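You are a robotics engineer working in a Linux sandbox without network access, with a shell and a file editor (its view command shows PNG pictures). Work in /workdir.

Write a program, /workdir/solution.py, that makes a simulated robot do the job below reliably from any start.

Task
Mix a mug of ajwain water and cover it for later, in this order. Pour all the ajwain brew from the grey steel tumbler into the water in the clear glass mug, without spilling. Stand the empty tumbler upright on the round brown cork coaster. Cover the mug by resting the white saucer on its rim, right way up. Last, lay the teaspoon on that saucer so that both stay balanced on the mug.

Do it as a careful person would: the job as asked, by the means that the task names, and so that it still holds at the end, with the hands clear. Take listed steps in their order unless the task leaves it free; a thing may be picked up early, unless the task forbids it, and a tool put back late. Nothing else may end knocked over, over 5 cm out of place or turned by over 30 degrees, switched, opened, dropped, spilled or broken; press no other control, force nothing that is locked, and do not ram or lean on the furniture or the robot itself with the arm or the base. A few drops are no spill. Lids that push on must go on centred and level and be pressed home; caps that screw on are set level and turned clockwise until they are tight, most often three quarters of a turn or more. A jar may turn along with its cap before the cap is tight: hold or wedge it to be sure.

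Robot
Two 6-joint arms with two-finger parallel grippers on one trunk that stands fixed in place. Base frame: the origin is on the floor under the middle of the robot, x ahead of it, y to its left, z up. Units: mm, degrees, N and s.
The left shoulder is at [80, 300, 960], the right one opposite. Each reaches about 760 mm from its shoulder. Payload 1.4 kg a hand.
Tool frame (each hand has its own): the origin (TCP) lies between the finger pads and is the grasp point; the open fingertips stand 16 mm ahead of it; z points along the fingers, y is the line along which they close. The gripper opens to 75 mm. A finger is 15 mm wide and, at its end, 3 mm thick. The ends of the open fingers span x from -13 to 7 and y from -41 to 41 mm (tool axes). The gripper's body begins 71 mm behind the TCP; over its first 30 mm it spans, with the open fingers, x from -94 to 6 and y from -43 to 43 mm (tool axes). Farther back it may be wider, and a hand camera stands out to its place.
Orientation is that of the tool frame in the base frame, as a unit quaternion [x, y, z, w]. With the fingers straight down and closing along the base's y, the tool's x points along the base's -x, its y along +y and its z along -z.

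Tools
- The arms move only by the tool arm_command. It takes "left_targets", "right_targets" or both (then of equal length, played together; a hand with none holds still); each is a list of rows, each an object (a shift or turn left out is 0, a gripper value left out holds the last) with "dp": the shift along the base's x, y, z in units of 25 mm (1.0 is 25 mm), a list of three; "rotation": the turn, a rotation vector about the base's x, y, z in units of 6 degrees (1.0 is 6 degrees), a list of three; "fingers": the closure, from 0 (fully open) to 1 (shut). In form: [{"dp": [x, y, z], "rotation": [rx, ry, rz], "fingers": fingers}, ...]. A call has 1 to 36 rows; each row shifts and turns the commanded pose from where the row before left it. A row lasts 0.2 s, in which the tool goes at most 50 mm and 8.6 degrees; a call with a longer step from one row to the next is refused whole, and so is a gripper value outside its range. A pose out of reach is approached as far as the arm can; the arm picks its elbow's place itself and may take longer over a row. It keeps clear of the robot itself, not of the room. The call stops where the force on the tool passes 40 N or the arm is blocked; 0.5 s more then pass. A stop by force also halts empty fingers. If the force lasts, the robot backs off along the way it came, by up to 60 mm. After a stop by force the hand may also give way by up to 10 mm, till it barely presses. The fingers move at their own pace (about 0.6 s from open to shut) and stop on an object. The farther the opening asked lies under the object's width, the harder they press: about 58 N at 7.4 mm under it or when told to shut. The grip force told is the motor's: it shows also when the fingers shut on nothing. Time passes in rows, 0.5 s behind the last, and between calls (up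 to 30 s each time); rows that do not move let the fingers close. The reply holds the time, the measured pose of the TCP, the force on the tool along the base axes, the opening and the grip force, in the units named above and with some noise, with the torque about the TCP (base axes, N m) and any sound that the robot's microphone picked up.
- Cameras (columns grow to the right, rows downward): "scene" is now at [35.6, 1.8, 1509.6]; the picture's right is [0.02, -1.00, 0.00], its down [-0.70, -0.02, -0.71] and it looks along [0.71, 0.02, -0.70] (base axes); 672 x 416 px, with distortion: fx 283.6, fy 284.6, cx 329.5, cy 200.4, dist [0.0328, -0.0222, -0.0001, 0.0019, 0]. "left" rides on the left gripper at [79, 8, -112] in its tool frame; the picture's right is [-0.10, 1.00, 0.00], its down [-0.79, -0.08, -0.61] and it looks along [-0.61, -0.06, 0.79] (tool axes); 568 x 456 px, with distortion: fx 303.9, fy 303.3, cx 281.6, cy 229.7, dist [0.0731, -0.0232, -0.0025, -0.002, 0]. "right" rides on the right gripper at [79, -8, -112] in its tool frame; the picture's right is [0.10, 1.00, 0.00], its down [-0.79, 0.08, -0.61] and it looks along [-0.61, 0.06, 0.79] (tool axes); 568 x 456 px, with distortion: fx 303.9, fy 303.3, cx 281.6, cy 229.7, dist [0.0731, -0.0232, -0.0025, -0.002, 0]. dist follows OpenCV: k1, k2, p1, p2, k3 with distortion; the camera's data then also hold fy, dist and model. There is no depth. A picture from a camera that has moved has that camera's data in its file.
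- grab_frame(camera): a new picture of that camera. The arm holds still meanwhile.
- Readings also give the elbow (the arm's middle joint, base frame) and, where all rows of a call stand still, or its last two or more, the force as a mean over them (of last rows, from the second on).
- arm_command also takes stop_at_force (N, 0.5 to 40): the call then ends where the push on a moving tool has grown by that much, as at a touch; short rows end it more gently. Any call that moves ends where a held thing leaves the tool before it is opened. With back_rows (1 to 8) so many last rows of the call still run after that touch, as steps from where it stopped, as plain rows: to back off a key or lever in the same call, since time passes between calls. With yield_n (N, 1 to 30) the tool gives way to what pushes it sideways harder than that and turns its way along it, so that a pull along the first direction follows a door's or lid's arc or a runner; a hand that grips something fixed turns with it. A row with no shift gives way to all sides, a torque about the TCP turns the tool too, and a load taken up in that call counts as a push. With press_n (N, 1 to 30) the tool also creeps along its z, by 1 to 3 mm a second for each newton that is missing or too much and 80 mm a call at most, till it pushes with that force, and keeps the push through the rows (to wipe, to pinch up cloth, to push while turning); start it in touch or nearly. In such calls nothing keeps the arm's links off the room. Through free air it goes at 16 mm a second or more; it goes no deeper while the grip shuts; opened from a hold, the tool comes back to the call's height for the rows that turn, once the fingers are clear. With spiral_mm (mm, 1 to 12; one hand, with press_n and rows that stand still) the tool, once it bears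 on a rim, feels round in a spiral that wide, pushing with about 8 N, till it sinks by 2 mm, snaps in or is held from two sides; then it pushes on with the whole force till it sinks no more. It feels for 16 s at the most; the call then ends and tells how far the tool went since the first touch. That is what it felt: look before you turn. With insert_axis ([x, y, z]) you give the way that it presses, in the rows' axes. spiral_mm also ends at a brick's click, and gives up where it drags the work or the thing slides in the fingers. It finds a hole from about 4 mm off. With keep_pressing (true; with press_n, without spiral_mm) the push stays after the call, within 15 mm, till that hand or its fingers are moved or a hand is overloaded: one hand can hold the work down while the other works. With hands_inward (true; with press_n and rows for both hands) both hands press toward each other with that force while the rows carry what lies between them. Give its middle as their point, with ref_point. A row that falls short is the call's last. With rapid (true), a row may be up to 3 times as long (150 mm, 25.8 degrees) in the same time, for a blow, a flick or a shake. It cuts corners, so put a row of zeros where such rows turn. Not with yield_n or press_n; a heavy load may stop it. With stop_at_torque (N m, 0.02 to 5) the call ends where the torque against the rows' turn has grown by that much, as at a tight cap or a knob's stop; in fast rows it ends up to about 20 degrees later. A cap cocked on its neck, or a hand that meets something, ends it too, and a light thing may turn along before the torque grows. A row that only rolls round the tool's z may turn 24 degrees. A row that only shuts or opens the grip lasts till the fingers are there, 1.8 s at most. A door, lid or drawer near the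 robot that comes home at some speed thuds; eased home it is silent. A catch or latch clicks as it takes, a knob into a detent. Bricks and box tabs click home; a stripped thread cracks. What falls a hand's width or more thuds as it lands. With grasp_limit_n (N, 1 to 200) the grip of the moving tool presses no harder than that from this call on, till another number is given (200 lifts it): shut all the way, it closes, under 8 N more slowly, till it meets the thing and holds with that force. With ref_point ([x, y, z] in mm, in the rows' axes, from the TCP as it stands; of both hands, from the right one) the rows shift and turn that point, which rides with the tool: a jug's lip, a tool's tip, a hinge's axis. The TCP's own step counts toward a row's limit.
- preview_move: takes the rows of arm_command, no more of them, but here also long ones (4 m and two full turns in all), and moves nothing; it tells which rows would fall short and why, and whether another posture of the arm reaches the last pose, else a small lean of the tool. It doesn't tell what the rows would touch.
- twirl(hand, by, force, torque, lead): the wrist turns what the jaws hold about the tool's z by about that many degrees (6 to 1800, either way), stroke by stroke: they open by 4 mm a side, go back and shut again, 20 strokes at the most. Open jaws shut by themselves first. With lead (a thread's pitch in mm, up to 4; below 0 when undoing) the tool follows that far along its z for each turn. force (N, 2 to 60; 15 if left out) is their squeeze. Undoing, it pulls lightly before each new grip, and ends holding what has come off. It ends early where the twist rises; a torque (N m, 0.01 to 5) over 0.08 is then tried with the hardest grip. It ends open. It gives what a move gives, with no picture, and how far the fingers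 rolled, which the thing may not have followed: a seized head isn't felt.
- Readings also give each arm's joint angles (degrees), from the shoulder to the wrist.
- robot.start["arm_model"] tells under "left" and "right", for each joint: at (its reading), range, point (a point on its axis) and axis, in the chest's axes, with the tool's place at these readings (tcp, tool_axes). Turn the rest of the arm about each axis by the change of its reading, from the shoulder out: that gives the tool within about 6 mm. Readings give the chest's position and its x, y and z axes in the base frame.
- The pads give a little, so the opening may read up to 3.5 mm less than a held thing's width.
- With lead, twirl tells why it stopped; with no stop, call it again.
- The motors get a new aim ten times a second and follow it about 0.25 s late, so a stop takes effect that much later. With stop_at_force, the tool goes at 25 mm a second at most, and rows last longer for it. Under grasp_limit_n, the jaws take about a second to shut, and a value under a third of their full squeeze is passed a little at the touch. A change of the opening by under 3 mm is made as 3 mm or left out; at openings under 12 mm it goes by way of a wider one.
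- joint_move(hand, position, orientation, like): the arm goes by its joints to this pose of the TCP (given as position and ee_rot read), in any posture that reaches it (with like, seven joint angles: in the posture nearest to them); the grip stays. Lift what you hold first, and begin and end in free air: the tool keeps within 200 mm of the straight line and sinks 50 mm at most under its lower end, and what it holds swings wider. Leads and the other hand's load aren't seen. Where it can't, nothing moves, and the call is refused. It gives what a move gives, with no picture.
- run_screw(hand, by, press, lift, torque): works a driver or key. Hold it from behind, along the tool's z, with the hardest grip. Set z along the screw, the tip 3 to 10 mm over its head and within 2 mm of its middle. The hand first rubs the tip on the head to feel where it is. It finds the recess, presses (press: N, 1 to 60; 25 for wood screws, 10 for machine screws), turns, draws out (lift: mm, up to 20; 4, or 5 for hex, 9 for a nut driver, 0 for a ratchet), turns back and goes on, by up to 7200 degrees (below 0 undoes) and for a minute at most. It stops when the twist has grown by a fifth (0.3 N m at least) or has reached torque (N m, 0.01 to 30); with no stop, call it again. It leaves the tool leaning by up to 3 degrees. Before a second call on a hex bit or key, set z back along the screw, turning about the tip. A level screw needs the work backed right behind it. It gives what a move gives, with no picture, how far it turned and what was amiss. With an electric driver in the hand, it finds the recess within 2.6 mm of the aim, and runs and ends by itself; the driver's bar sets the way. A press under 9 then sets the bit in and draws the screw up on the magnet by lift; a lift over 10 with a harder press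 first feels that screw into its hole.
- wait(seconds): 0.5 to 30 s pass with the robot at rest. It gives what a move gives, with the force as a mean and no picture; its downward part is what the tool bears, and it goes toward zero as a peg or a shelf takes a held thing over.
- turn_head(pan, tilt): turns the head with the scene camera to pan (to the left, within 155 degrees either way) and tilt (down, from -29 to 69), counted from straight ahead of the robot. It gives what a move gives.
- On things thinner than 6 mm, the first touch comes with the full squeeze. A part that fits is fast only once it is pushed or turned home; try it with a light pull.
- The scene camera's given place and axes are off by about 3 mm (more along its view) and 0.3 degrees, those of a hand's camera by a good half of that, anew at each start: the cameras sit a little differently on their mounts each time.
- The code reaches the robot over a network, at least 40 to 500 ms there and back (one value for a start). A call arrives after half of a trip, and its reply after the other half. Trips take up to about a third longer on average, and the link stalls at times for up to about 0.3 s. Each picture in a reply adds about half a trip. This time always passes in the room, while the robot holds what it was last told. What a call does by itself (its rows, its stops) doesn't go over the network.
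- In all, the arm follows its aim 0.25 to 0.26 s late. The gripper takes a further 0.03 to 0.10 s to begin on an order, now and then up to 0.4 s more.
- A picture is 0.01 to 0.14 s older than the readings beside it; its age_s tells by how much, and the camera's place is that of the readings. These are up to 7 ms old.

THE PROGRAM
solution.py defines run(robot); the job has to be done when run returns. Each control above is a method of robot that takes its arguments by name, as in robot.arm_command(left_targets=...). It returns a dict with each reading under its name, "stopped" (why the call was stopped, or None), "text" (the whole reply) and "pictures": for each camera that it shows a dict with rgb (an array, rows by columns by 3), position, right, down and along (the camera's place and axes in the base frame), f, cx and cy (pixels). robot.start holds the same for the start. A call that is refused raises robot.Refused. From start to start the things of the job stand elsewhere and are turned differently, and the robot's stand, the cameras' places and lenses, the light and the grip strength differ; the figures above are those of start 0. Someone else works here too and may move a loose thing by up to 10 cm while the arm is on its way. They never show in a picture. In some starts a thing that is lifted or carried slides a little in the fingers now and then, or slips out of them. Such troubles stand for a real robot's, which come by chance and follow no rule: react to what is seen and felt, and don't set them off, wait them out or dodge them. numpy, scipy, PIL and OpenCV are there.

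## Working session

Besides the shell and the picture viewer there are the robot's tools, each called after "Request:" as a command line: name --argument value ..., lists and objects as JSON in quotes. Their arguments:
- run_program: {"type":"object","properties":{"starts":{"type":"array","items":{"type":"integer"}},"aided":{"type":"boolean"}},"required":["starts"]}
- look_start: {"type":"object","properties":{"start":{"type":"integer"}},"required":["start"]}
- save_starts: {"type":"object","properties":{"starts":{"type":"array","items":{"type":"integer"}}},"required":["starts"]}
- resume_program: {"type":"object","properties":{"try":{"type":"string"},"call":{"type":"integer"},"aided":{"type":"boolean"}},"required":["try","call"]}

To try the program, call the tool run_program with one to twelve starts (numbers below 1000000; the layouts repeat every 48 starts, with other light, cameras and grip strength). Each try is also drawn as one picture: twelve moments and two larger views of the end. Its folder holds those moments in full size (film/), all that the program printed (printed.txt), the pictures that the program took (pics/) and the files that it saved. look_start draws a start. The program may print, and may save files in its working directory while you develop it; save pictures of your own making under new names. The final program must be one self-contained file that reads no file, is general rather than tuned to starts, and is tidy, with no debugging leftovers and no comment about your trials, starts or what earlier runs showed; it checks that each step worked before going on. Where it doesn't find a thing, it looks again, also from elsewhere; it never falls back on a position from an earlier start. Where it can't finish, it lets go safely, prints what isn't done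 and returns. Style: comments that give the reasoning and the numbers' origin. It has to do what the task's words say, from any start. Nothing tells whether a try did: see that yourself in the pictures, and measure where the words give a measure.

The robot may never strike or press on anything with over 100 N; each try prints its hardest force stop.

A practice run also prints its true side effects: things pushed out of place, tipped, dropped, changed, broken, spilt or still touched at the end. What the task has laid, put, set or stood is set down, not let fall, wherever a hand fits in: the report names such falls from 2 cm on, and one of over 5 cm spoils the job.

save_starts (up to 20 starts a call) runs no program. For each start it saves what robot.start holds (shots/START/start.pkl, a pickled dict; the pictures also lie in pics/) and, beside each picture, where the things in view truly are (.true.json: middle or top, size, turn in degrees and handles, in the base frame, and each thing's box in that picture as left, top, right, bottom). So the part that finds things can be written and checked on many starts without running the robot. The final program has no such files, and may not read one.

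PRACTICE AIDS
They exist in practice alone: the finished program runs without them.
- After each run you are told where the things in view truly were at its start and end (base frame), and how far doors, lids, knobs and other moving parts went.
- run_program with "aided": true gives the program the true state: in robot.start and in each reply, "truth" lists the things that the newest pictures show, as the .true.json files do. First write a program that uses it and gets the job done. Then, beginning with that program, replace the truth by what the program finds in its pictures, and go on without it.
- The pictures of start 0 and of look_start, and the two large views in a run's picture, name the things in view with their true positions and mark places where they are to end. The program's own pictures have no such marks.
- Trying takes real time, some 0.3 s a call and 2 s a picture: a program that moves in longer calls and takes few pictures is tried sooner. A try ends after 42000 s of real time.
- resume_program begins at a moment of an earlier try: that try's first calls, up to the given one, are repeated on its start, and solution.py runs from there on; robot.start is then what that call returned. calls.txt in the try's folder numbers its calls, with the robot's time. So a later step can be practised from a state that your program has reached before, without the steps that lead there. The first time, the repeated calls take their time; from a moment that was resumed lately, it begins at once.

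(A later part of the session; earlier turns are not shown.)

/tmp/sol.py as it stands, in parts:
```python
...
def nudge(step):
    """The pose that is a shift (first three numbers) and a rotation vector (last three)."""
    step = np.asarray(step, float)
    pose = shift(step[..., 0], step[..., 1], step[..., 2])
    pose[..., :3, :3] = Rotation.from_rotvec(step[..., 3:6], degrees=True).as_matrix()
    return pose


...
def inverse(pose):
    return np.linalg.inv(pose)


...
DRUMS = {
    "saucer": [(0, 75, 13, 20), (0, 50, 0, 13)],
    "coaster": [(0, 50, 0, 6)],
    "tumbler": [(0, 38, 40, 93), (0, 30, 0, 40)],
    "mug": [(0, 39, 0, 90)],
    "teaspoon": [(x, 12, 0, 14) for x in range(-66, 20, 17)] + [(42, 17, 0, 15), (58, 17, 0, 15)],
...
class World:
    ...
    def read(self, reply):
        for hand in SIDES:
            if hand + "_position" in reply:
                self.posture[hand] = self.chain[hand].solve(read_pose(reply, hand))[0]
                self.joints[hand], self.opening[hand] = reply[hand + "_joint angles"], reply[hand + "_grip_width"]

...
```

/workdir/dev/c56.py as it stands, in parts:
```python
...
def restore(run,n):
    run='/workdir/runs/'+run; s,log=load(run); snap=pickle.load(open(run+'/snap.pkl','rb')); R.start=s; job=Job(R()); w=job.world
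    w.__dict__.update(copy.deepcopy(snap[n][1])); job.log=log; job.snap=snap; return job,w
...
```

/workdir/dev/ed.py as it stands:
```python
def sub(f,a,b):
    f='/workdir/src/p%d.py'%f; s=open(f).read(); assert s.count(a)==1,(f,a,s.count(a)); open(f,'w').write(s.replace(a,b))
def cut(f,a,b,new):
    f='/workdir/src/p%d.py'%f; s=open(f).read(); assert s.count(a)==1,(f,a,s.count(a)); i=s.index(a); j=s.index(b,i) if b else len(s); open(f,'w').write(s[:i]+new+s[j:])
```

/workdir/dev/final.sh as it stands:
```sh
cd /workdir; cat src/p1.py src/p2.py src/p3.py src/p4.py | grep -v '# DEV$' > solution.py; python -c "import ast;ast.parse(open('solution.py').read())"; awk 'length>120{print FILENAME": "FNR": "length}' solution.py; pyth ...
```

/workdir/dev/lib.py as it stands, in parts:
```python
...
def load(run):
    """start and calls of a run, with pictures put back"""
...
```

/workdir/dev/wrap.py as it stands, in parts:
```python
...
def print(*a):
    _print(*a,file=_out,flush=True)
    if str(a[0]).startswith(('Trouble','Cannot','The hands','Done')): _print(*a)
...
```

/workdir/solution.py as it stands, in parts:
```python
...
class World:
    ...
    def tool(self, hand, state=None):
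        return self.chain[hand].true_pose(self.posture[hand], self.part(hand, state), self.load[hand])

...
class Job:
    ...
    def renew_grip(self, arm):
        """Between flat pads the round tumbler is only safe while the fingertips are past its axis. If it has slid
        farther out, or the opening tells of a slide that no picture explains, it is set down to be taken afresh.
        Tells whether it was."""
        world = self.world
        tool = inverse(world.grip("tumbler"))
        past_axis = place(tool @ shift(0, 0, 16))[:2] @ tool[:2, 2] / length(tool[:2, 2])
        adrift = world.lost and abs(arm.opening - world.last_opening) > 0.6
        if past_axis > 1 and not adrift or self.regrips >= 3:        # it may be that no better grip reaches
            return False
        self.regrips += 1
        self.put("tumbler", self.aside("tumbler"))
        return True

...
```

```bash
cd /workdir; head -50 runs/054_start317/dev.txt | cut -c1-170
```

```text
fetch tumbler -1.8811053371319848 0 False
     #4 grip  tum w71.1 [21. -7. -2.  3.  7. -7.] d21 h53 p22 lean 10
fetch tumbler 55.06156922763778 0 False
fetch tumbler 6.397655597463557 -3.4937614903831427 True
     #6 grip  tum w71.1 [-1. -0.  1. -0. -0.  0.] d19 h53 p22 lean 0
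SET tumbler [480.5  60.  910. ] lean 0 pitch 22
 139 #8 settle  l err [ 0.5  0.4 -0.4  0.   0.3 -0.1] w 71.1 | est [480.9  60.4 971.5] 2 | 
fetch tumbler 8.10695963624767 8.10695963624767 False
PICK tumbler left 0
 152 #15 jaws75  l  w 75.0 | est [483.1  59.3 956.5] 0 | 
     #17 scene sau+ coa+ tum+ mug+ tea+
     #18 left  sau+ coa+ tum+ mug+
     #20 scene sau+ coa+ mug+ tea+  find-tum?
     #21 left  sau+ coa+ tum+0.67 mug+0.68
 163 #22 line    l err [-0.2 -0.1 -1.1  0.2  0.2 -0. ] w 75.0 | est [483.1  59.2 956.4] 0 | 
 163 #22 settle  l err [-0.2 -0.1 -1.1  0.2  0.2 -0. ] w 75.0 | est [483.1  59.2 956.4] 0 | 
 165 #23 jaws0   l  w 66.6 | est [483.1  59.2 956.4] 0 | 
 167 #24 line    l err [-0.  -0.   0.5 -0.   0.   0.1] w 66.6 | est [483.8  58.6 985.7] 0 | 
     #25 grip  tum w66.6 [-3. -0.  0.  0. -1.  0.] d6 h30 p29 lean 1
fetch tumbler 8.058240978937224 0 False
     #27 grip  tum w66.6 [ 1.  0. -1.  1. -0.  0.] d7 h30 p29 lean 0
     #28 scene sau+ coa+ mug+0.74 tea+
     #29 left  sau- tum+ mug- find-mug=[-0.8  3.9] d[-2.1 -0.1 -1.6  1.1 -1.   0.3]
 175 #30 line    l err [-0.5 -1.3 -0.2  0.   0.2 -0.4] w 66.6 | est [367.4 -84.6 994.1] 0 | 
water -0.01 -0.08
     #33 left  tum+ mug+ d[-2.   0.1 -1.8  1.1 -0.9  0.2]
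     #34 grip  tum w66.6 [ 0.  0. -1. -0.  0. -0.] d9 h29 p29 lean 45
     #36 grip  tum w66.6 [-0. -0. -1.  0.  0. -0.] d9 h29 p29 lean 60
     #38 grip  tum w66.6 [ 0. -0. -1. -0.  0. -0.] d10 h29 p28 lean 82
     #40 grip  tum w66.5 [-0. -0.  0.  0. -1.  0.] d9 h29 p29 lean 105
     #46 grip  tum w66.5 [ 1.  0.  0.  0. -0. -0.] d9 h30 p29 lean 0
water -0.01 -0.37
fetch tumbler 0.08630116790411863 0 False
     #49 grip  tum w66.5 [-1. -0. -1.  0. -0.  0.] d10 h28 p29 lean 0
     #50 scene sau+ mug- find-mug=[ 0.7 -5.4] tea+  find-coa?
     #51 left  coa+0.69 tum+ d[-2.4 -0.3 -4.3  1.1 -0.9  0.1]
 236 #52 line    l err [-0.1 -0.5 -0.4 -0.1 -0.1 -0.1] w 66.5 | est [600.2  78.9 989.8] 0 | 
SET tumbler [650.3  59.  915.7] lean 0 pitch 29
 239 #53 line    l err [-0.8  0.3 -0.5  0.1  0.1 -0.1] w 66.5 | est [649.4  59.2 977.5] 1 | 
 239 #53 settle  l err [-0.8  0.3 -0.5  0.1  0.1 -0.1] w 66.5 | est [649.4  59.2 977.5] 1 | 
 245 #57 jaws75  l  w 75.0 | est [651.2  58.7 962.2] 0 | 
 248 #58 line    l err [ 0.4 -0.6 -5.6  0.2  0.6 -0.2] w 75.0 | est [651.2  58.7 962.2] 0 | 
 250 #59 line    l err [-0.3  0.5 -2.2  0.1  0.2 -0.1] w 75.0 | est [651.2  58.7 962.2] 0 | 
     #62 scene sau+ coa+ tum+ mug+ tea+
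     #63 scene sau+ coa+ tum+ mug+ tea+
fetch saucer 2.594947380616258 0.49918738168662885 False
PICK saucer right 0
     #66 scene coa+ tum+ mug+0.74 tea+  find-sau?
     #67 right sau+ mug+
     #70 scene sau+ coa+ tum+ mug+0.72 tea+
```

```bash
cd /workdir; cat > dev/c91.py <<'E'
import glob,re,os,collections
rows=[]
for run in sorted(glob.glob('/workdir/runs/0[2345]*_start*')):
    if int(os.path.basename(run)[:3])<30 or not os.path.exists(run+'/dev.txt'): continue
    txt=open(run+'/dev.txt').read()
    for part in re.split(r'PICK ',txt)[1:]:
        if not part.startswith('tumbler'): continue
        g=part.split('\n')[0].split()[1:]
        j=[float(x) for x in re.findall(r'jaws0 +\w +w ([\d.]+)',part)]
        w=[float(x) for x in re.findall(r'grip  tum w([\d.]+)',part)]
        if not j or not w: continue
        rows.append((os.path.basename(run),g[-1],j,w,'slipped' in part))
for lo,hi in((50,62),(62,63.5),(63.5,65),(65,66),(66,67),(67,68),(68,69),(69,75)):
    r=[x for x in rows if lo<=x[2][-1]<hi and x[1]=='0']
    print(lo,hi,len(r),'rose',sum(max(x[3])>x[2][-1]+.6 for x in r),'fell',sum(min(x[3])<x[2][-1]-2 for x in r),'slip',sum(x[4] for x in r),'deepened',sum(len(x[2])>1 for x in r))
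for r in rows:
    if r[2][-1]>=67.8: print(r)
E
python dev/c91.py
```

```text
50 62 1 rose 0 fell 0 slip 0 deepened 0
62 63.5 3 rose 0 fell 0 slip 0 deepened 2
63.5 65 18 rose 1 fell 4 slip 1 deepened 5
65 66 34 rose 0 fell 4 slip 0 deepened 8
66 67 38 rose 0 fell 5 slip 0 deepened 6
67 68 39 rose 0 fell 4 slip 0 deepened 3
68 69 10 rose 0 fell 1 slip 0 deepened 4
69 75 34 rose 3 fell 0 slip 1 deepened 24
('036_start124', '0', [69.5], [69.5, 70.4, 70.4, 70.4, 70.4, 70.4, 70.4, 70.4], False)
('036_start22', '1', [67.9], [67.9, 68.1, 68.1, 68.1, 68.1, 68.1, 68.1, 65.0, 65.0], False)
('037_start124', '0', [69.7], [69.7, 69.7, 69.7, 69.7, 69.7, 69.7, 69.7, 69.7], False)
('037_start28', '0', [69.7], [69.7, 69.7, 69.7, 69.7, 69.7, 69.7, 69.7, 69.7], False)
('037_start42', '0', [69.3], [69.3, 69.3, 69.3, 69.3, 69.3, 69.3, 69.3, 69.3], False)
('037_start5', '0', [62.4, 70.8], [70.8, 70.8, 70.8, 70.8, 70.8, 70.8, 70.8, 70.8], False)
('038_start202', '0', [62.2, 69.9], [69.9, 69.9, 69.9, 69.9, 69.9, 69.9, 69.9, 69.9], False)
('038_start206', '0', [61.8, 69.6], [69.6, 69.6], False)
('038_start207', '0', [61.5, 68.7], [68.7, 68.5, 68.5, 68.5, 68.3, 68.3, 66.6, 66.6], False)
('038_start209', '0', [62.7, 69.2], [69.2, 69.2, 69.2, 69.2, 69.2, 69.2, 69.2, 69.2], False)
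('038_start210', '0', [62.3, 68.1], [68.1, 68.1, 68.1, 68.0, 68.0, 68.0, 67.9, 67.9], False)
('039_start212', '0', [68.0], [68.0, 68.0, 67.9, 67.9, 67.9, 67.8, 67.6, 67.5], False)
('039_start216', '0', [68.1], [67.9, 67.9], False)
('039_start216', '2', [62.4, 71.0], [71.0, 71.0], False)
('039_start220', '0', [68.8], [68.8, 68.8, 68.6, 68.6, 68.6, 68.5, 68.4, 68.3], False)
('039_start221', '0', [61.8, 69.8], [69.8, 69.8, 69.8, 69.8, 69.8, 69.8, 69.8, 69.8], False)
('039_start250', '0', [62.1, 69.7], [69.7, 69.7, 69.7, 69.7, 69.7, 69.7, 69.7, 69.7], False)
('039_start259', '0', [61.8, 69.9], [69.9, 69.9, 69.9, 69.9, 69.9, 69.9, 69.9, 69.9], False)
('040_start222', '3', [69.8], [69.8, 69.8], False)
('040_start223', '0', [61.6, 61.9, 68.2], [68.2, 68.2], False)
('040_start225', '0', [62.3, 70.0], [70.0, 70.0], False)
('040_start227', '0', [69.1], [69.1, 69.0, 69.0, 69.0, 68.9, 68.9, 68.8, 68.8], False)
('040_start229', '0', [69.2], [69.2, 69.2, 69.2, 69.2, 69.2, 69.2, 69.2, 69.2], False)
('040_start230', '0', [68.3], [68.3, 68.2, 68.2, 68.2, 68.2, 68.2, 68.1, 68.0], False)
('040_start231', '0', [67.8], [67.8, 67.8, 67.8, 67.8, 67.6, 67.6, 67.5, 67.3], False)
('040_start232', '0', [61.6, 69.8], [69.8, 69.8, 69.8, 69.8, 69.8, 69.8, 69.8, 69.8], False)
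('040_start232', '1', [67.9], [67.9, 67.9], False)
('042_start24', '2', [63.2, 71.9], [71.9, 71.9], False)
('042_start40', '0', [69.5], [69.5, 69.5, 69.5, 69.5, 69.5, 69.5, 69.5, 69.5], False)
('043_start234', '0', [61.6, 69.5], [69.5, 69.5, 69.5, 69.5, 69.5, 69.5, 69.5, 69.5], False)
('043_start237', '0', [62.6, 68.8], [68.8, 68.8, 68.8, 68.8, 68.6, 68.4, 68.2, 68.0], False)
('043_start264', '0', [61.8, 69.7], [69.7, 71.2], False)
('043_start307', '0', [69.2], [69.2, 69.2, 69.2, 69.2, 69.2, 68.8, 68.8, 68.8], False)
('044_start307', '0', [68.8], [68.8, 68.8, 68.8, 68.4, 68.4, 68.4, 68.0, 68.0], False)
('044_start312', '0', [68.0], [68.0, 68.0], False)
('045_start241', '0', [62.0, 69.6], [69.6, 69.6, 69.6, 69.6, 69.6, 69.6, 69.6, 69.6], False)
('046_start251', '0', [62.4, 69.0], [69.0, 68.7], True)
('046_start253', '0', [61.6, 61.6, 69.5], [69.5, 69.5], False)
('046_start257', '0', [63.3, 63.3, 62.2, 69.9], [69.9, 69.9, 69.9, 69.9, 69.9, 69.9, 69.9, 69.9], False)
('048_start263', '0', [67.8], [67.8, 67.8], False)
('048_start263', '0', [62.2, 62.4, 69.5], [69.5, 69.5], False)
('048_start263', '0', [62.7, 69.5], [69.5, 69.5], False)
('048_start268', '0', [62.4, 69.4], [69.4, 69.4, 69.4, 69.4, 69.4, 69.4, 69.4, 69.4], False)
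('048_start270', '3', [68.6], [68.6, 67.6], False)
('048_start271', '0', [61.8, 67.8], [67.8, 67.8, 67.8, 67.8, 67.8, 67.8, 67.5, 67.5, 67.5, 67.2, 67.2, 67.2, 67.2, 66.9], False)
('048_start272', '0', [67.8], [67.5, 67.5], False)
('048_start272', '0', [63.0, 69.7], [69.7, 69.7], False)
('049_start274', '0', [61.9, 69.4], [69.4, 69.4, 69.4, 69.4, 69.4, 69.4, 69.4, 69.4], False)
('049_start275', '0', [69.2], [69.2, 69.2], False)
('049_start278', '0', [69.3], [69.3, 69.3, 69.3, 69.3, 69.3, 69.3, 69.1, 69.1], False)
('049_start286', '0', [62.1, 62.4, 70.4], [70.4, 70.4, 70.4, 70.4, 70.4, 70.4, 70.4, 70.4], False)
('051_start293', '0', [67.9], [67.9, 67.9, 67.9, 67.9, 67.8, 67.8, 67.8, 67.6], False)
('051_start298', '0', [62.4, 62.4, 69.2], [69.2, 68.9, 68.9, 68.9, 68.9, 68.9, 68.1, 68.1], False)
('052_start317', '0', [62.1, 69.8], [69.8, 71.1, 71.1, 71.1, 71.0, 71.0, 71.0, 71.0], False)
('052_start318', '3', [68.3], [68.3, 63.2], False)
('052_start319', '0', [62.0, 62.8, 69.6], [69.6, 69.6, 69.4, 69.4, 69.4, 69.2, 69.0, 69.0], False)
('053_start323', '0', [67.8], [67.8, 67.5, 67.5, 67.5, 67.5, 67.2, 67.0, 66.7], False)
```

```bash
cd /workdir/dev; cat > c92.py <<'E'
from c56 import *
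out=[]
for run in sorted(glob.glob('/workdir/runs/04[3-9]_*')+glob.glob('/workdir/runs/05[0-4]_*')):
    if not os.path.exists(run+'/snap.pkl'): continue
    snap=pickle.load(open(run+'/snap.pkl','rb')); r=[]
    for n,(cam,sn) in sorted(snap.items()):
        if sn['holder'].get('tumbler'):
            k=43+6*(2+list(DRUMS).index('tumbler')); g=inverse(nudge(sn['state'][k:k+6])@sn['anchor']['tumbler']); r.append((abs(np.degrees(np.arcsin(g[2,1]))).round(1),n))
    if r: out.append((max(r),os.path.basename(run)))
out.sort(reverse=True); print(len(out)); [print(o) for o in out[:12]]
E
python c92.py
```

```text
99
((np.float64(7.3), 6), '054_start317')
((np.float64(2.7), 88), '048_start270')
((np.float64(2.4), 63), '045_start243')
((np.float64(2.2), 115), '052_start318')
((np.float64(2.0), 53), '052_start313')
((np.float64(1.9), 65), '051_start292')
((np.float64(1.9), 64), '051_start289')
((np.float64(1.9), 63), '046_start258')
((np.float64(1.8), 50), '044_start310')
((np.float64(1.7), 71), '052_start320')
((np.float64(1.6), 55), '052_start295')
((np.float64(1.5), 71), '046_start260')
```

```bash
cd /workdir/dev; cat > e_b.py <<'E'
from ed import *
sub(4,'''        """Between flat pads the round tumbler is only safe while the fingertips are past its axis. If it has slid
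        farther out, or the opening tells of a slide that no picture explains, it is set down to be taken afresh.
        Tells whether it was."""
''','''        """Between flat pads the round tumbler is only safe while the fingertips are past its axis. If it has slid
        farther out, or hangs askew by its lip, or the opening tells of a slide that no picture explains, it is
        set down to be taken afresh. Tells whether it was."""
''')
sub(4,'''        adrift = world.lost and abs(arm.opening - world.last_opening) > 0.6
        if past_axis > 1 and not adrift or self.regrips >= 3:        # it may be that no better grip reaches
''','''        askew = abs(tool[2, 1]) > 0.08               # with both pads on its wall it is within 3 degrees of square
        adrift = world.lost and abs(arm.opening - world.last_opening) > 0.6
        if past_axis > 1 and not (askew or adrift) or self.regrips >= 3:     # it may be that no better grip reaches
''')
E
python e_b.py; cd ..; cp -r src src_v18; sh dev/final.sh; sed -n 1,260p solution.py; grep -n -i -E "DEV|print\(|trial|run [0-9]|start [0-9]|truth|open\(" solution.py
```

```text
1774 solution.py
"""Pours the brew into the mug, stands the tumbler on the coaster, covers the mug and lays the teaspoon on top.

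The arms' readings are off by millimetres and degrees, and the cameras give no depth. So one filter (World)
fits the things' known outlines in every picture, and estimates from that both where the things are and how
the arms truly stand. Arm moves a hand to true poses, clear of everything. Job weighs every hand and grip
against the arms' reach, and looks before and after each move that matters.

The gripper's sizes, the limits of a row and the cameras' errors are those of the robot's description. The
things' sizes and looks, the worktop's height and the hand's outline are measured in calibrated pictures, and
the joints' friction and softness on the arm. Costs only rank choices: 1 is about a millimetre off the ideal.
"""
import collections
import contextlib
import copy
import itertools

import cv2
import numpy as np
from scipy.spatial import KDTree
from scipy.spatial.transform import Rotation

# Units: mm, degrees, N. Poses are 4x4 matrices; most helpers take whole stacks of them.
COUNTER = 910.0                        # height of the worktop
SIDES = {"left": 1, "right": -1}       # sign of each shoulder's y
OPEN = 75.0                            # the gripper's full opening
GREY, WARMTH, EDGINESS, SHINE = range(4)     # the channels of a Picture


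class Trouble(Exception):
    """A step cannot be carried out, or did not work."""


# ---------------------------------------------------------------- geometry

def shift(x=0.0, y=0.0, z=0.0):
    x, y, z = np.broadcast_arrays(x, y, z)
    pose = np.broadcast_to(np.eye(4), x.shape + (4, 4)).copy()
    pose[..., :3, 3] = np.stack([x, y, z], -1)
    return pose


def turn(axis, degrees):
    i, j = {"x": (1, 2), "y": (2, 0), "z": (0, 1)}[axis]
    angle = np.radians(degrees)
    pose = shift(0 * angle)
    pose[..., i, i] = pose[..., j, j] = np.cos(angle)
    pose[..., j, i], pose[..., i, j] = np.sin(angle), -np.sin(angle)
    return pose


def nudge(step):
    """The pose that is a shift (first three numbers) and a rotation vector (last three)."""
    step = np.asarray(step, float)
    pose = shift(step[..., 0], step[..., 1], step[..., 2])
    pose[..., :3, :3] = Rotation.from_rotvec(step[..., 3:6], degrees=True).as_matrix()
    return pose


def step_of(pose):
    """The inverse of nudge."""
    return np.concatenate([place(pose), Rotation.from_matrix(pose[..., :3, :3]).as_rotvec(degrees=True)], -1)


def inverse(pose):
    return np.linalg.inv(pose)


def carry(pose, points):
    return np.asarray(points, float) @ np.swapaxes(pose[..., :3, :3], -1, -2) + pose[..., None, :3, 3]


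def place(pose):
    return pose[..., :3, 3]


def at(pose):
    """The upright pose at the same place."""
    return shift(*place(pose))


def lean(pose):
    """Angle of the pose's z axis from the vertical."""
    return np.degrees(np.arccos(np.clip(pose[..., 2, 2], -1, 1)))


def bearing(vector):
    return np.degrees(np.arctan2(vector[..., 1], vector[..., 0]))


def wrap(degrees):
    return (degrees + 180) % 360 - 180


def length(vector):
    return np.linalg.norm(vector, axis=-1)


def grid(*axes):
    """Every combination of the given values, as one flat array for each axis."""
    return [a.ravel().astype(float) for a in np.meshgrid(*axes, indexing="ij")]


def arc(radius, height, start=-180, end=180, count=48):
    angle = np.radians(start + (end - start) * (np.arange(count) + 0.5) / count)
    return np.column_stack([radius * np.cos(angle), radius * np.sin(angle), np.full(count, float(height))])


def aim(heading, pitch, roll=0.0):
    """Tool orientation: fingers along the heading, pitched below the horizontal. At roll 0 they
    close sideways and the hand camera hangs underneath."""
    return turn("z", heading) @ turn("y", pitch) @ turn("x", roll) @ turn("y", 90.0)


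def read_pose(reply, hand):
    pose = shift(*reply[hand + "_position"])
    pose[:3, :3] = Rotation.from_quat(reply[hand + "_ee_rot"]).as_matrix()
    return pose


class Picture:
    """One frame with its lens. The pose is the one given with it, errors included."""

    def __init__(self, camera, data):
        self.camera = camera
        self.rgb = cv2.GaussianBlur(np.asarray(data["rgb"], np.float32), (0, 0), 0.7)
        self.pose = shift(*data["position"])
        axes = np.column_stack([data["right"], data["down"], data["along"]])
        self.pose[:3, :3] = Rotation.from_matrix(axes).as_matrix()
        self.focal = np.array([data["f"], data["fy"]], float)
        self.centre = np.array([data["cx"], data["cy"]], float)
        self.dist = np.array(data["dist"], float)
        self.size = np.array(self.rgb.shape[1::-1])
        self.log = log = np.log(self.rgb + 10)       # logarithms: the same contrast in any light
        edginess = cv2.GaussianBlur(np.hypot(*np.gradient(log, axis=(0, 1))).max(2), (0, 0), 0.8)
        grey, warmth = log.mean(2), log[..., 0] - log[..., 2]
        # Cork is as bright as the tumbler's lip, but warmer by 0.5: this dims it to the worktop's grey.
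        dimmed = grey - 3 * np.maximum(warmth - np.median(warmth) - 0.1, 0)
        self.channels = [grey, warmth, edginess, np.maximum(dimmed, np.minimum(grey, np.percentile(grey, 25)))]

    def contrast(self, kind, inner, outer):
        """The step across a thing's edge between pairs of pixels; a clear one is about 1 or more."""
        if kind.endswith("side"):                    # may be lighter or darker than what is behind it
            return 1.5 * length(sample(self.log, inner) - sample(self.log, outer))
        if kind in ("saucer", "coaster"):            # white, and orange
            return (sample(self.rgb, inner) - sample(self.rgb, outer)) @ (
                [0.0033] * 3 if kind == "saucer" else [0.02, 0, -0.02])
        channel, gain = (SHINE, 2) if kind == "tumbler" else (GREY, 3)
        return gain * (sample(self.channels[channel], inner) - sample(self.channels[channel], outer))

    def pixels(self, points):
        """Where points, given in the camera's own frame, show. Those behind it land far outside."""
        depth = np.maximum(points[..., 2], 1.0)
        x, y = points[..., 0] / depth, points[..., 1] / depth
        k1, k2, p1, p2, k3 = self.dist
        r2 = np.minimum(x * x + y * y, 2.5)          # the lens polynomial only holds in the picture
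        gain = 1 + r2 * (k1 + r2 * (k2 + r2 * k3))
        bent = [x * gain + 2 * p1 * x * y + p2 * (r2 + 2 * x * x), y * gain + 2 * p2 * x * y + p1 * (r2 + 2 * y * y)]
        return np.stack(bent, -1) * self.focal + self.centre

    def inside(self, pixels, border=3):
        return ((pixels > border) & (pixels < self.size - 1 - border)).all(-1)


def sample(image, pixels):
    """The image's values at any array of pixel places, interpolated."""
    flat = pixels.reshape(-1, 2).astype(np.float32)
    rows = np.pad(flat, ((0, 1024 - len(flat) % 1024), (0, 0))).reshape(-1, 1024, 2)   # remap wants a 2-D map
    values = cv2.remap(image, rows, None, cv2.INTER_LINEAR, borderMode=cv2.BORDER_REPLICATE)
    return values.reshape((-1,) + image.shape[2:])[:len(flat)].reshape(pixels.shape[:-1] + image.shape[2:])


# ---------------------------------------------------------------- kinematics

class Chain:
    """One arm in closed form. A posture is six angles: the heading of the arm's plane, the pitch of
    the upper arm, the bends of the elbow and of the wrist in that plane, the wrist's yaw and roll."""

    def __init__(self, model, chest):
        real = [0, 1, 3, 4, 5, 6]                    # the list of seven holds one dummy joint
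        points = np.array(model["point"])[real] + chest
        axes = np.array(model["axis"])[real]
        tool = shift(*(np.array(model["tcp"]) + chest))
        tool[:3, :3] = Rotation.from_matrix(np.array(model["tool_axes"]).T).as_matrix()
        wrist = points[5] + axes[5] * ((points[4] - points[5]) @ axes[5])    # where the last two axes cross
        self.base = np.r_[points[0, :2], points[1, 2]]
        self.links = [length(a - b) for a, b in itertools.pairwise([self.base, *points[1:4], wrist])]
        self.flange = shift(*-carry(inverse(tool), [wrist])[0])
        posture = self.solve(tool)[0]
        frames = self.frames(posture)
        sense = np.sign([axis @ frame[:3, k] for axis, frame, k in zip(axes, frames, (2, 1, 1, 1, 2, 0))])
        ends = posture[:, None] + sense[:, None] * (np.array(model["range"])[real] - np.array(model["at"])[real, None])
        self.low, self.high = ends.min(1), ends.max(1)
        self.low[2] = 16.0     # a straighter elbow is all but singular, and would add only 5 mm of reach

    def frames(self, posture):
        """The frames after each of the six joints, and the tool's."""
        angle = np.moveaxis(posture, -1, 0)
        frames = [shift(*self.base) @ turn("z", angle[0])]
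        for link, axis, value in zip(self.links + [0.0], "yyyzx", angle[1:]):
            frames.append(frames[-1] @ shift(link) @ turn(axis, value))
        return frames + [frames[-1] @ turn("y", 90.0) @ self.flange]

    def solve(self, tool, least_bend=0.0):
        """The elbow-up posture nearest to a tool pose, and how far the arm is too short for it."""
        wrist = tool @ inverse(self.flange)
        offset = place(wrist) - self.base
        heading = bearing(offset)
        m = turn("z", -heading) @ wrist @ turn("y", -90.0)
        pitch = np.arctan2(-m[..., 2, 0], m[..., 0, 0])
        yaw = np.arcsin(np.clip(m[..., 1, 0], -1, 1))
        roll = np.arctan2(-m[..., 1, 2], m[..., 1, 1])
        shoulder, upper, fore, last = self.links
        out = length(offset[..., :2]) - shoulder - last * np.cos(pitch)
        up = offset[..., 2] + last * np.sin(pitch)
        span = np.hypot(out, up)
        straightest = np.cos(np.radians(least_bend))
        elbow = np.arccos(np.clip((span ** 2 - upper ** 2 - fore ** 2) / (2 * upper * fore), -1, straightest))
        short = np.maximum(span - np.sqrt(upper ** 2 + fore ** 2 + 2 * upper * fore * straightest), 0)
        lift = -np.arctan2(up, out) - np.arctan2(fore * np.sin(elbow), upper + fore * np.cos(elbow))
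        angles = np.degrees(np.stack([lift, elbow, pitch - lift - elbow, yaw, roll], -1))
        return np.concatenate([heading[..., None], wrap(angles)], -1), short

    def slack(self, posture):
        """Degrees left to the nearest joint limit."""
        return np.minimum(posture - self.low, self.high - posture).min(-1)

    def bend(self, posture, error, load):
        """What the joints truly stand beyond their readings: a zero error each (error[:6]), and sag
        under the weight's torque (error[6:10], degrees per N m, for the joints that carry it)."""
        frames = self.frames(posture)
        joints = [place(f) for f in frames]
        hand = place(frames[6] @ shift(-44, 0, -100))
        # Rough weights of upper arm, forearm, wrist and hand; the sag rates take up their errors.
        weights = [((joints[1] + joints[2]) / 2, 14), ((joints[2] + joints[3]) / 2, 10), (joints[4], 8),
                   (hand, 7), (joints[6], load)]
        bend = error[..., :6] + 0 * posture
        for joint, axis in ((1, 1), (2, 1), (3, 1), (4, 2)):
            lever = sum(newtons * (point - joints[joint]) for point, newtons in weights[joint - 1:]) / 1000
            about = frames[joint][..., :3, axis]
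            torque = lever[..., 0] * about[..., 1] - lever[..., 1] * about[..., 0]
            bend[..., joint] += error[..., 5 + joint] * torque
        return bend

    def footing(self, error):
        """How the arm's mount is shifted (error[10:13]) and tipped (error[13:15])."""
        return shift(*self.base) @ nudge(error[..., 10:16] * [1, 1, 1, 1, 1, 0]) @ shift(*-self.base)

    def true_pose(self, posture, error, load):
        return self.footing(error) @ self.frames(posture + self.bend(posture, error, load))[-1]

    def true_posture(self, tool, error, load):
        """The readings at which the tool truly has this pose, and their slack (below 0: no such)."""
        posture, short = self.solve(inverse(self.footing(error)) @ tool, self.low[2])
        posture = posture - self.bend(posture, error, load)
        slack = np.where(short > 0, -short, self.slack(posture))
        # Where the elbow is at its limit, shoulder and wrist make up for it: the tool stays short, but on its line.
        return posture + np.maximum(self.low[2] - posture[..., 2:3], 0) * [0, -0.5, 1, -0.5, 0, 0], slack


# ---------------------------------------------------------------- what things look like
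501:    def develop(self, camera, data):
557:        trials = np.column_stack(grid(*[np.arange(-count, count + 1) * 3.5 / (count + 0.3) for count in counts]))
558:        spots = pixels[shows] + np.tensordot(trials @ ways, slopes[:, shows], 1)
560:        state = self.state + trials[np.argmax(np.clip(steps, -0.3, 1).mean(1) - 0.004 * length(trials) ** 2)] @ ways
625:                trial = copy.deepcopy(before)
626:                trial.put(name, self.tool(hand) @ seat, spread, hand)
627:                trial.feel(name)
628:                fits = trial.fit(picture, name)
629:                # Of so many trials some fit by chance, so the farther it would have slid, the better it has to fit.
630:                merit = trial.evidence - 0.12 * length(step_of(trial.grip(name) @ inverse(last)))
632:                    self.state, self.cov, self.anchor = trial.state, trial.cov, trial.anchor
683:                          key=lambda trial: trial[1])
1117:        return self.world.develop(camera, self.robot.grab_frame(camera=camera)["pictures"][camera])
1753:                print(f"Trouble: {trouble}.")
1768:        print("Done.")
1770:        print(f"Cannot go on: {trouble}. Not done or not confirmed: {'; '.join(words for words, _ in steps)}.")
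1774:            print(f"The hands are not clear: {trouble}.")
```

```bash
cd /workdir/dev; (OMP_NUM_THREADS=1 timeout 400 python sim3.py 3 "[29,5]" > /tmp/a.txt 2>&1 &  OMP_NUM_THREADS=1 timeout 400 python sim3.py 4 "[12,46]" > /tmp/b.txt 2>&1; wait); tail -n 8 /tmp/a.txt /tmp/b.txt | cut -c1-250
```

```text
==> /tmp/a.txt <==
OK  29 3 101s tum:L0 MOVE-tum[421. 219.] tum:L0 SLIDE-tum(12 -4 31) tum:L0 sau:R0 tea:R16 Done. off 0
OK  5 3 22s tum:L0 SLIDE-tum(-1 4 28) SLIDE-tum(-0 -4 -9) MOVE-mug[540. -40.] sau:R0 tea:R15 Done. off 0

==> /tmp/b.txt <==
OK  12 4 40s tum:L0 MOVE-tum[608. 229.] tum:L0 sau:R1 SLIDE-sau(8 7 -4) tea:R15 STOP !the right arm was stopped (force). tea:R15 Done. off 0
OK  46 4 99s tum:R0 MOVE-mug[ 573. -153.] sau:R0 SLIDE-sau(5 2 -6) tea:R12 Done. off 0
```

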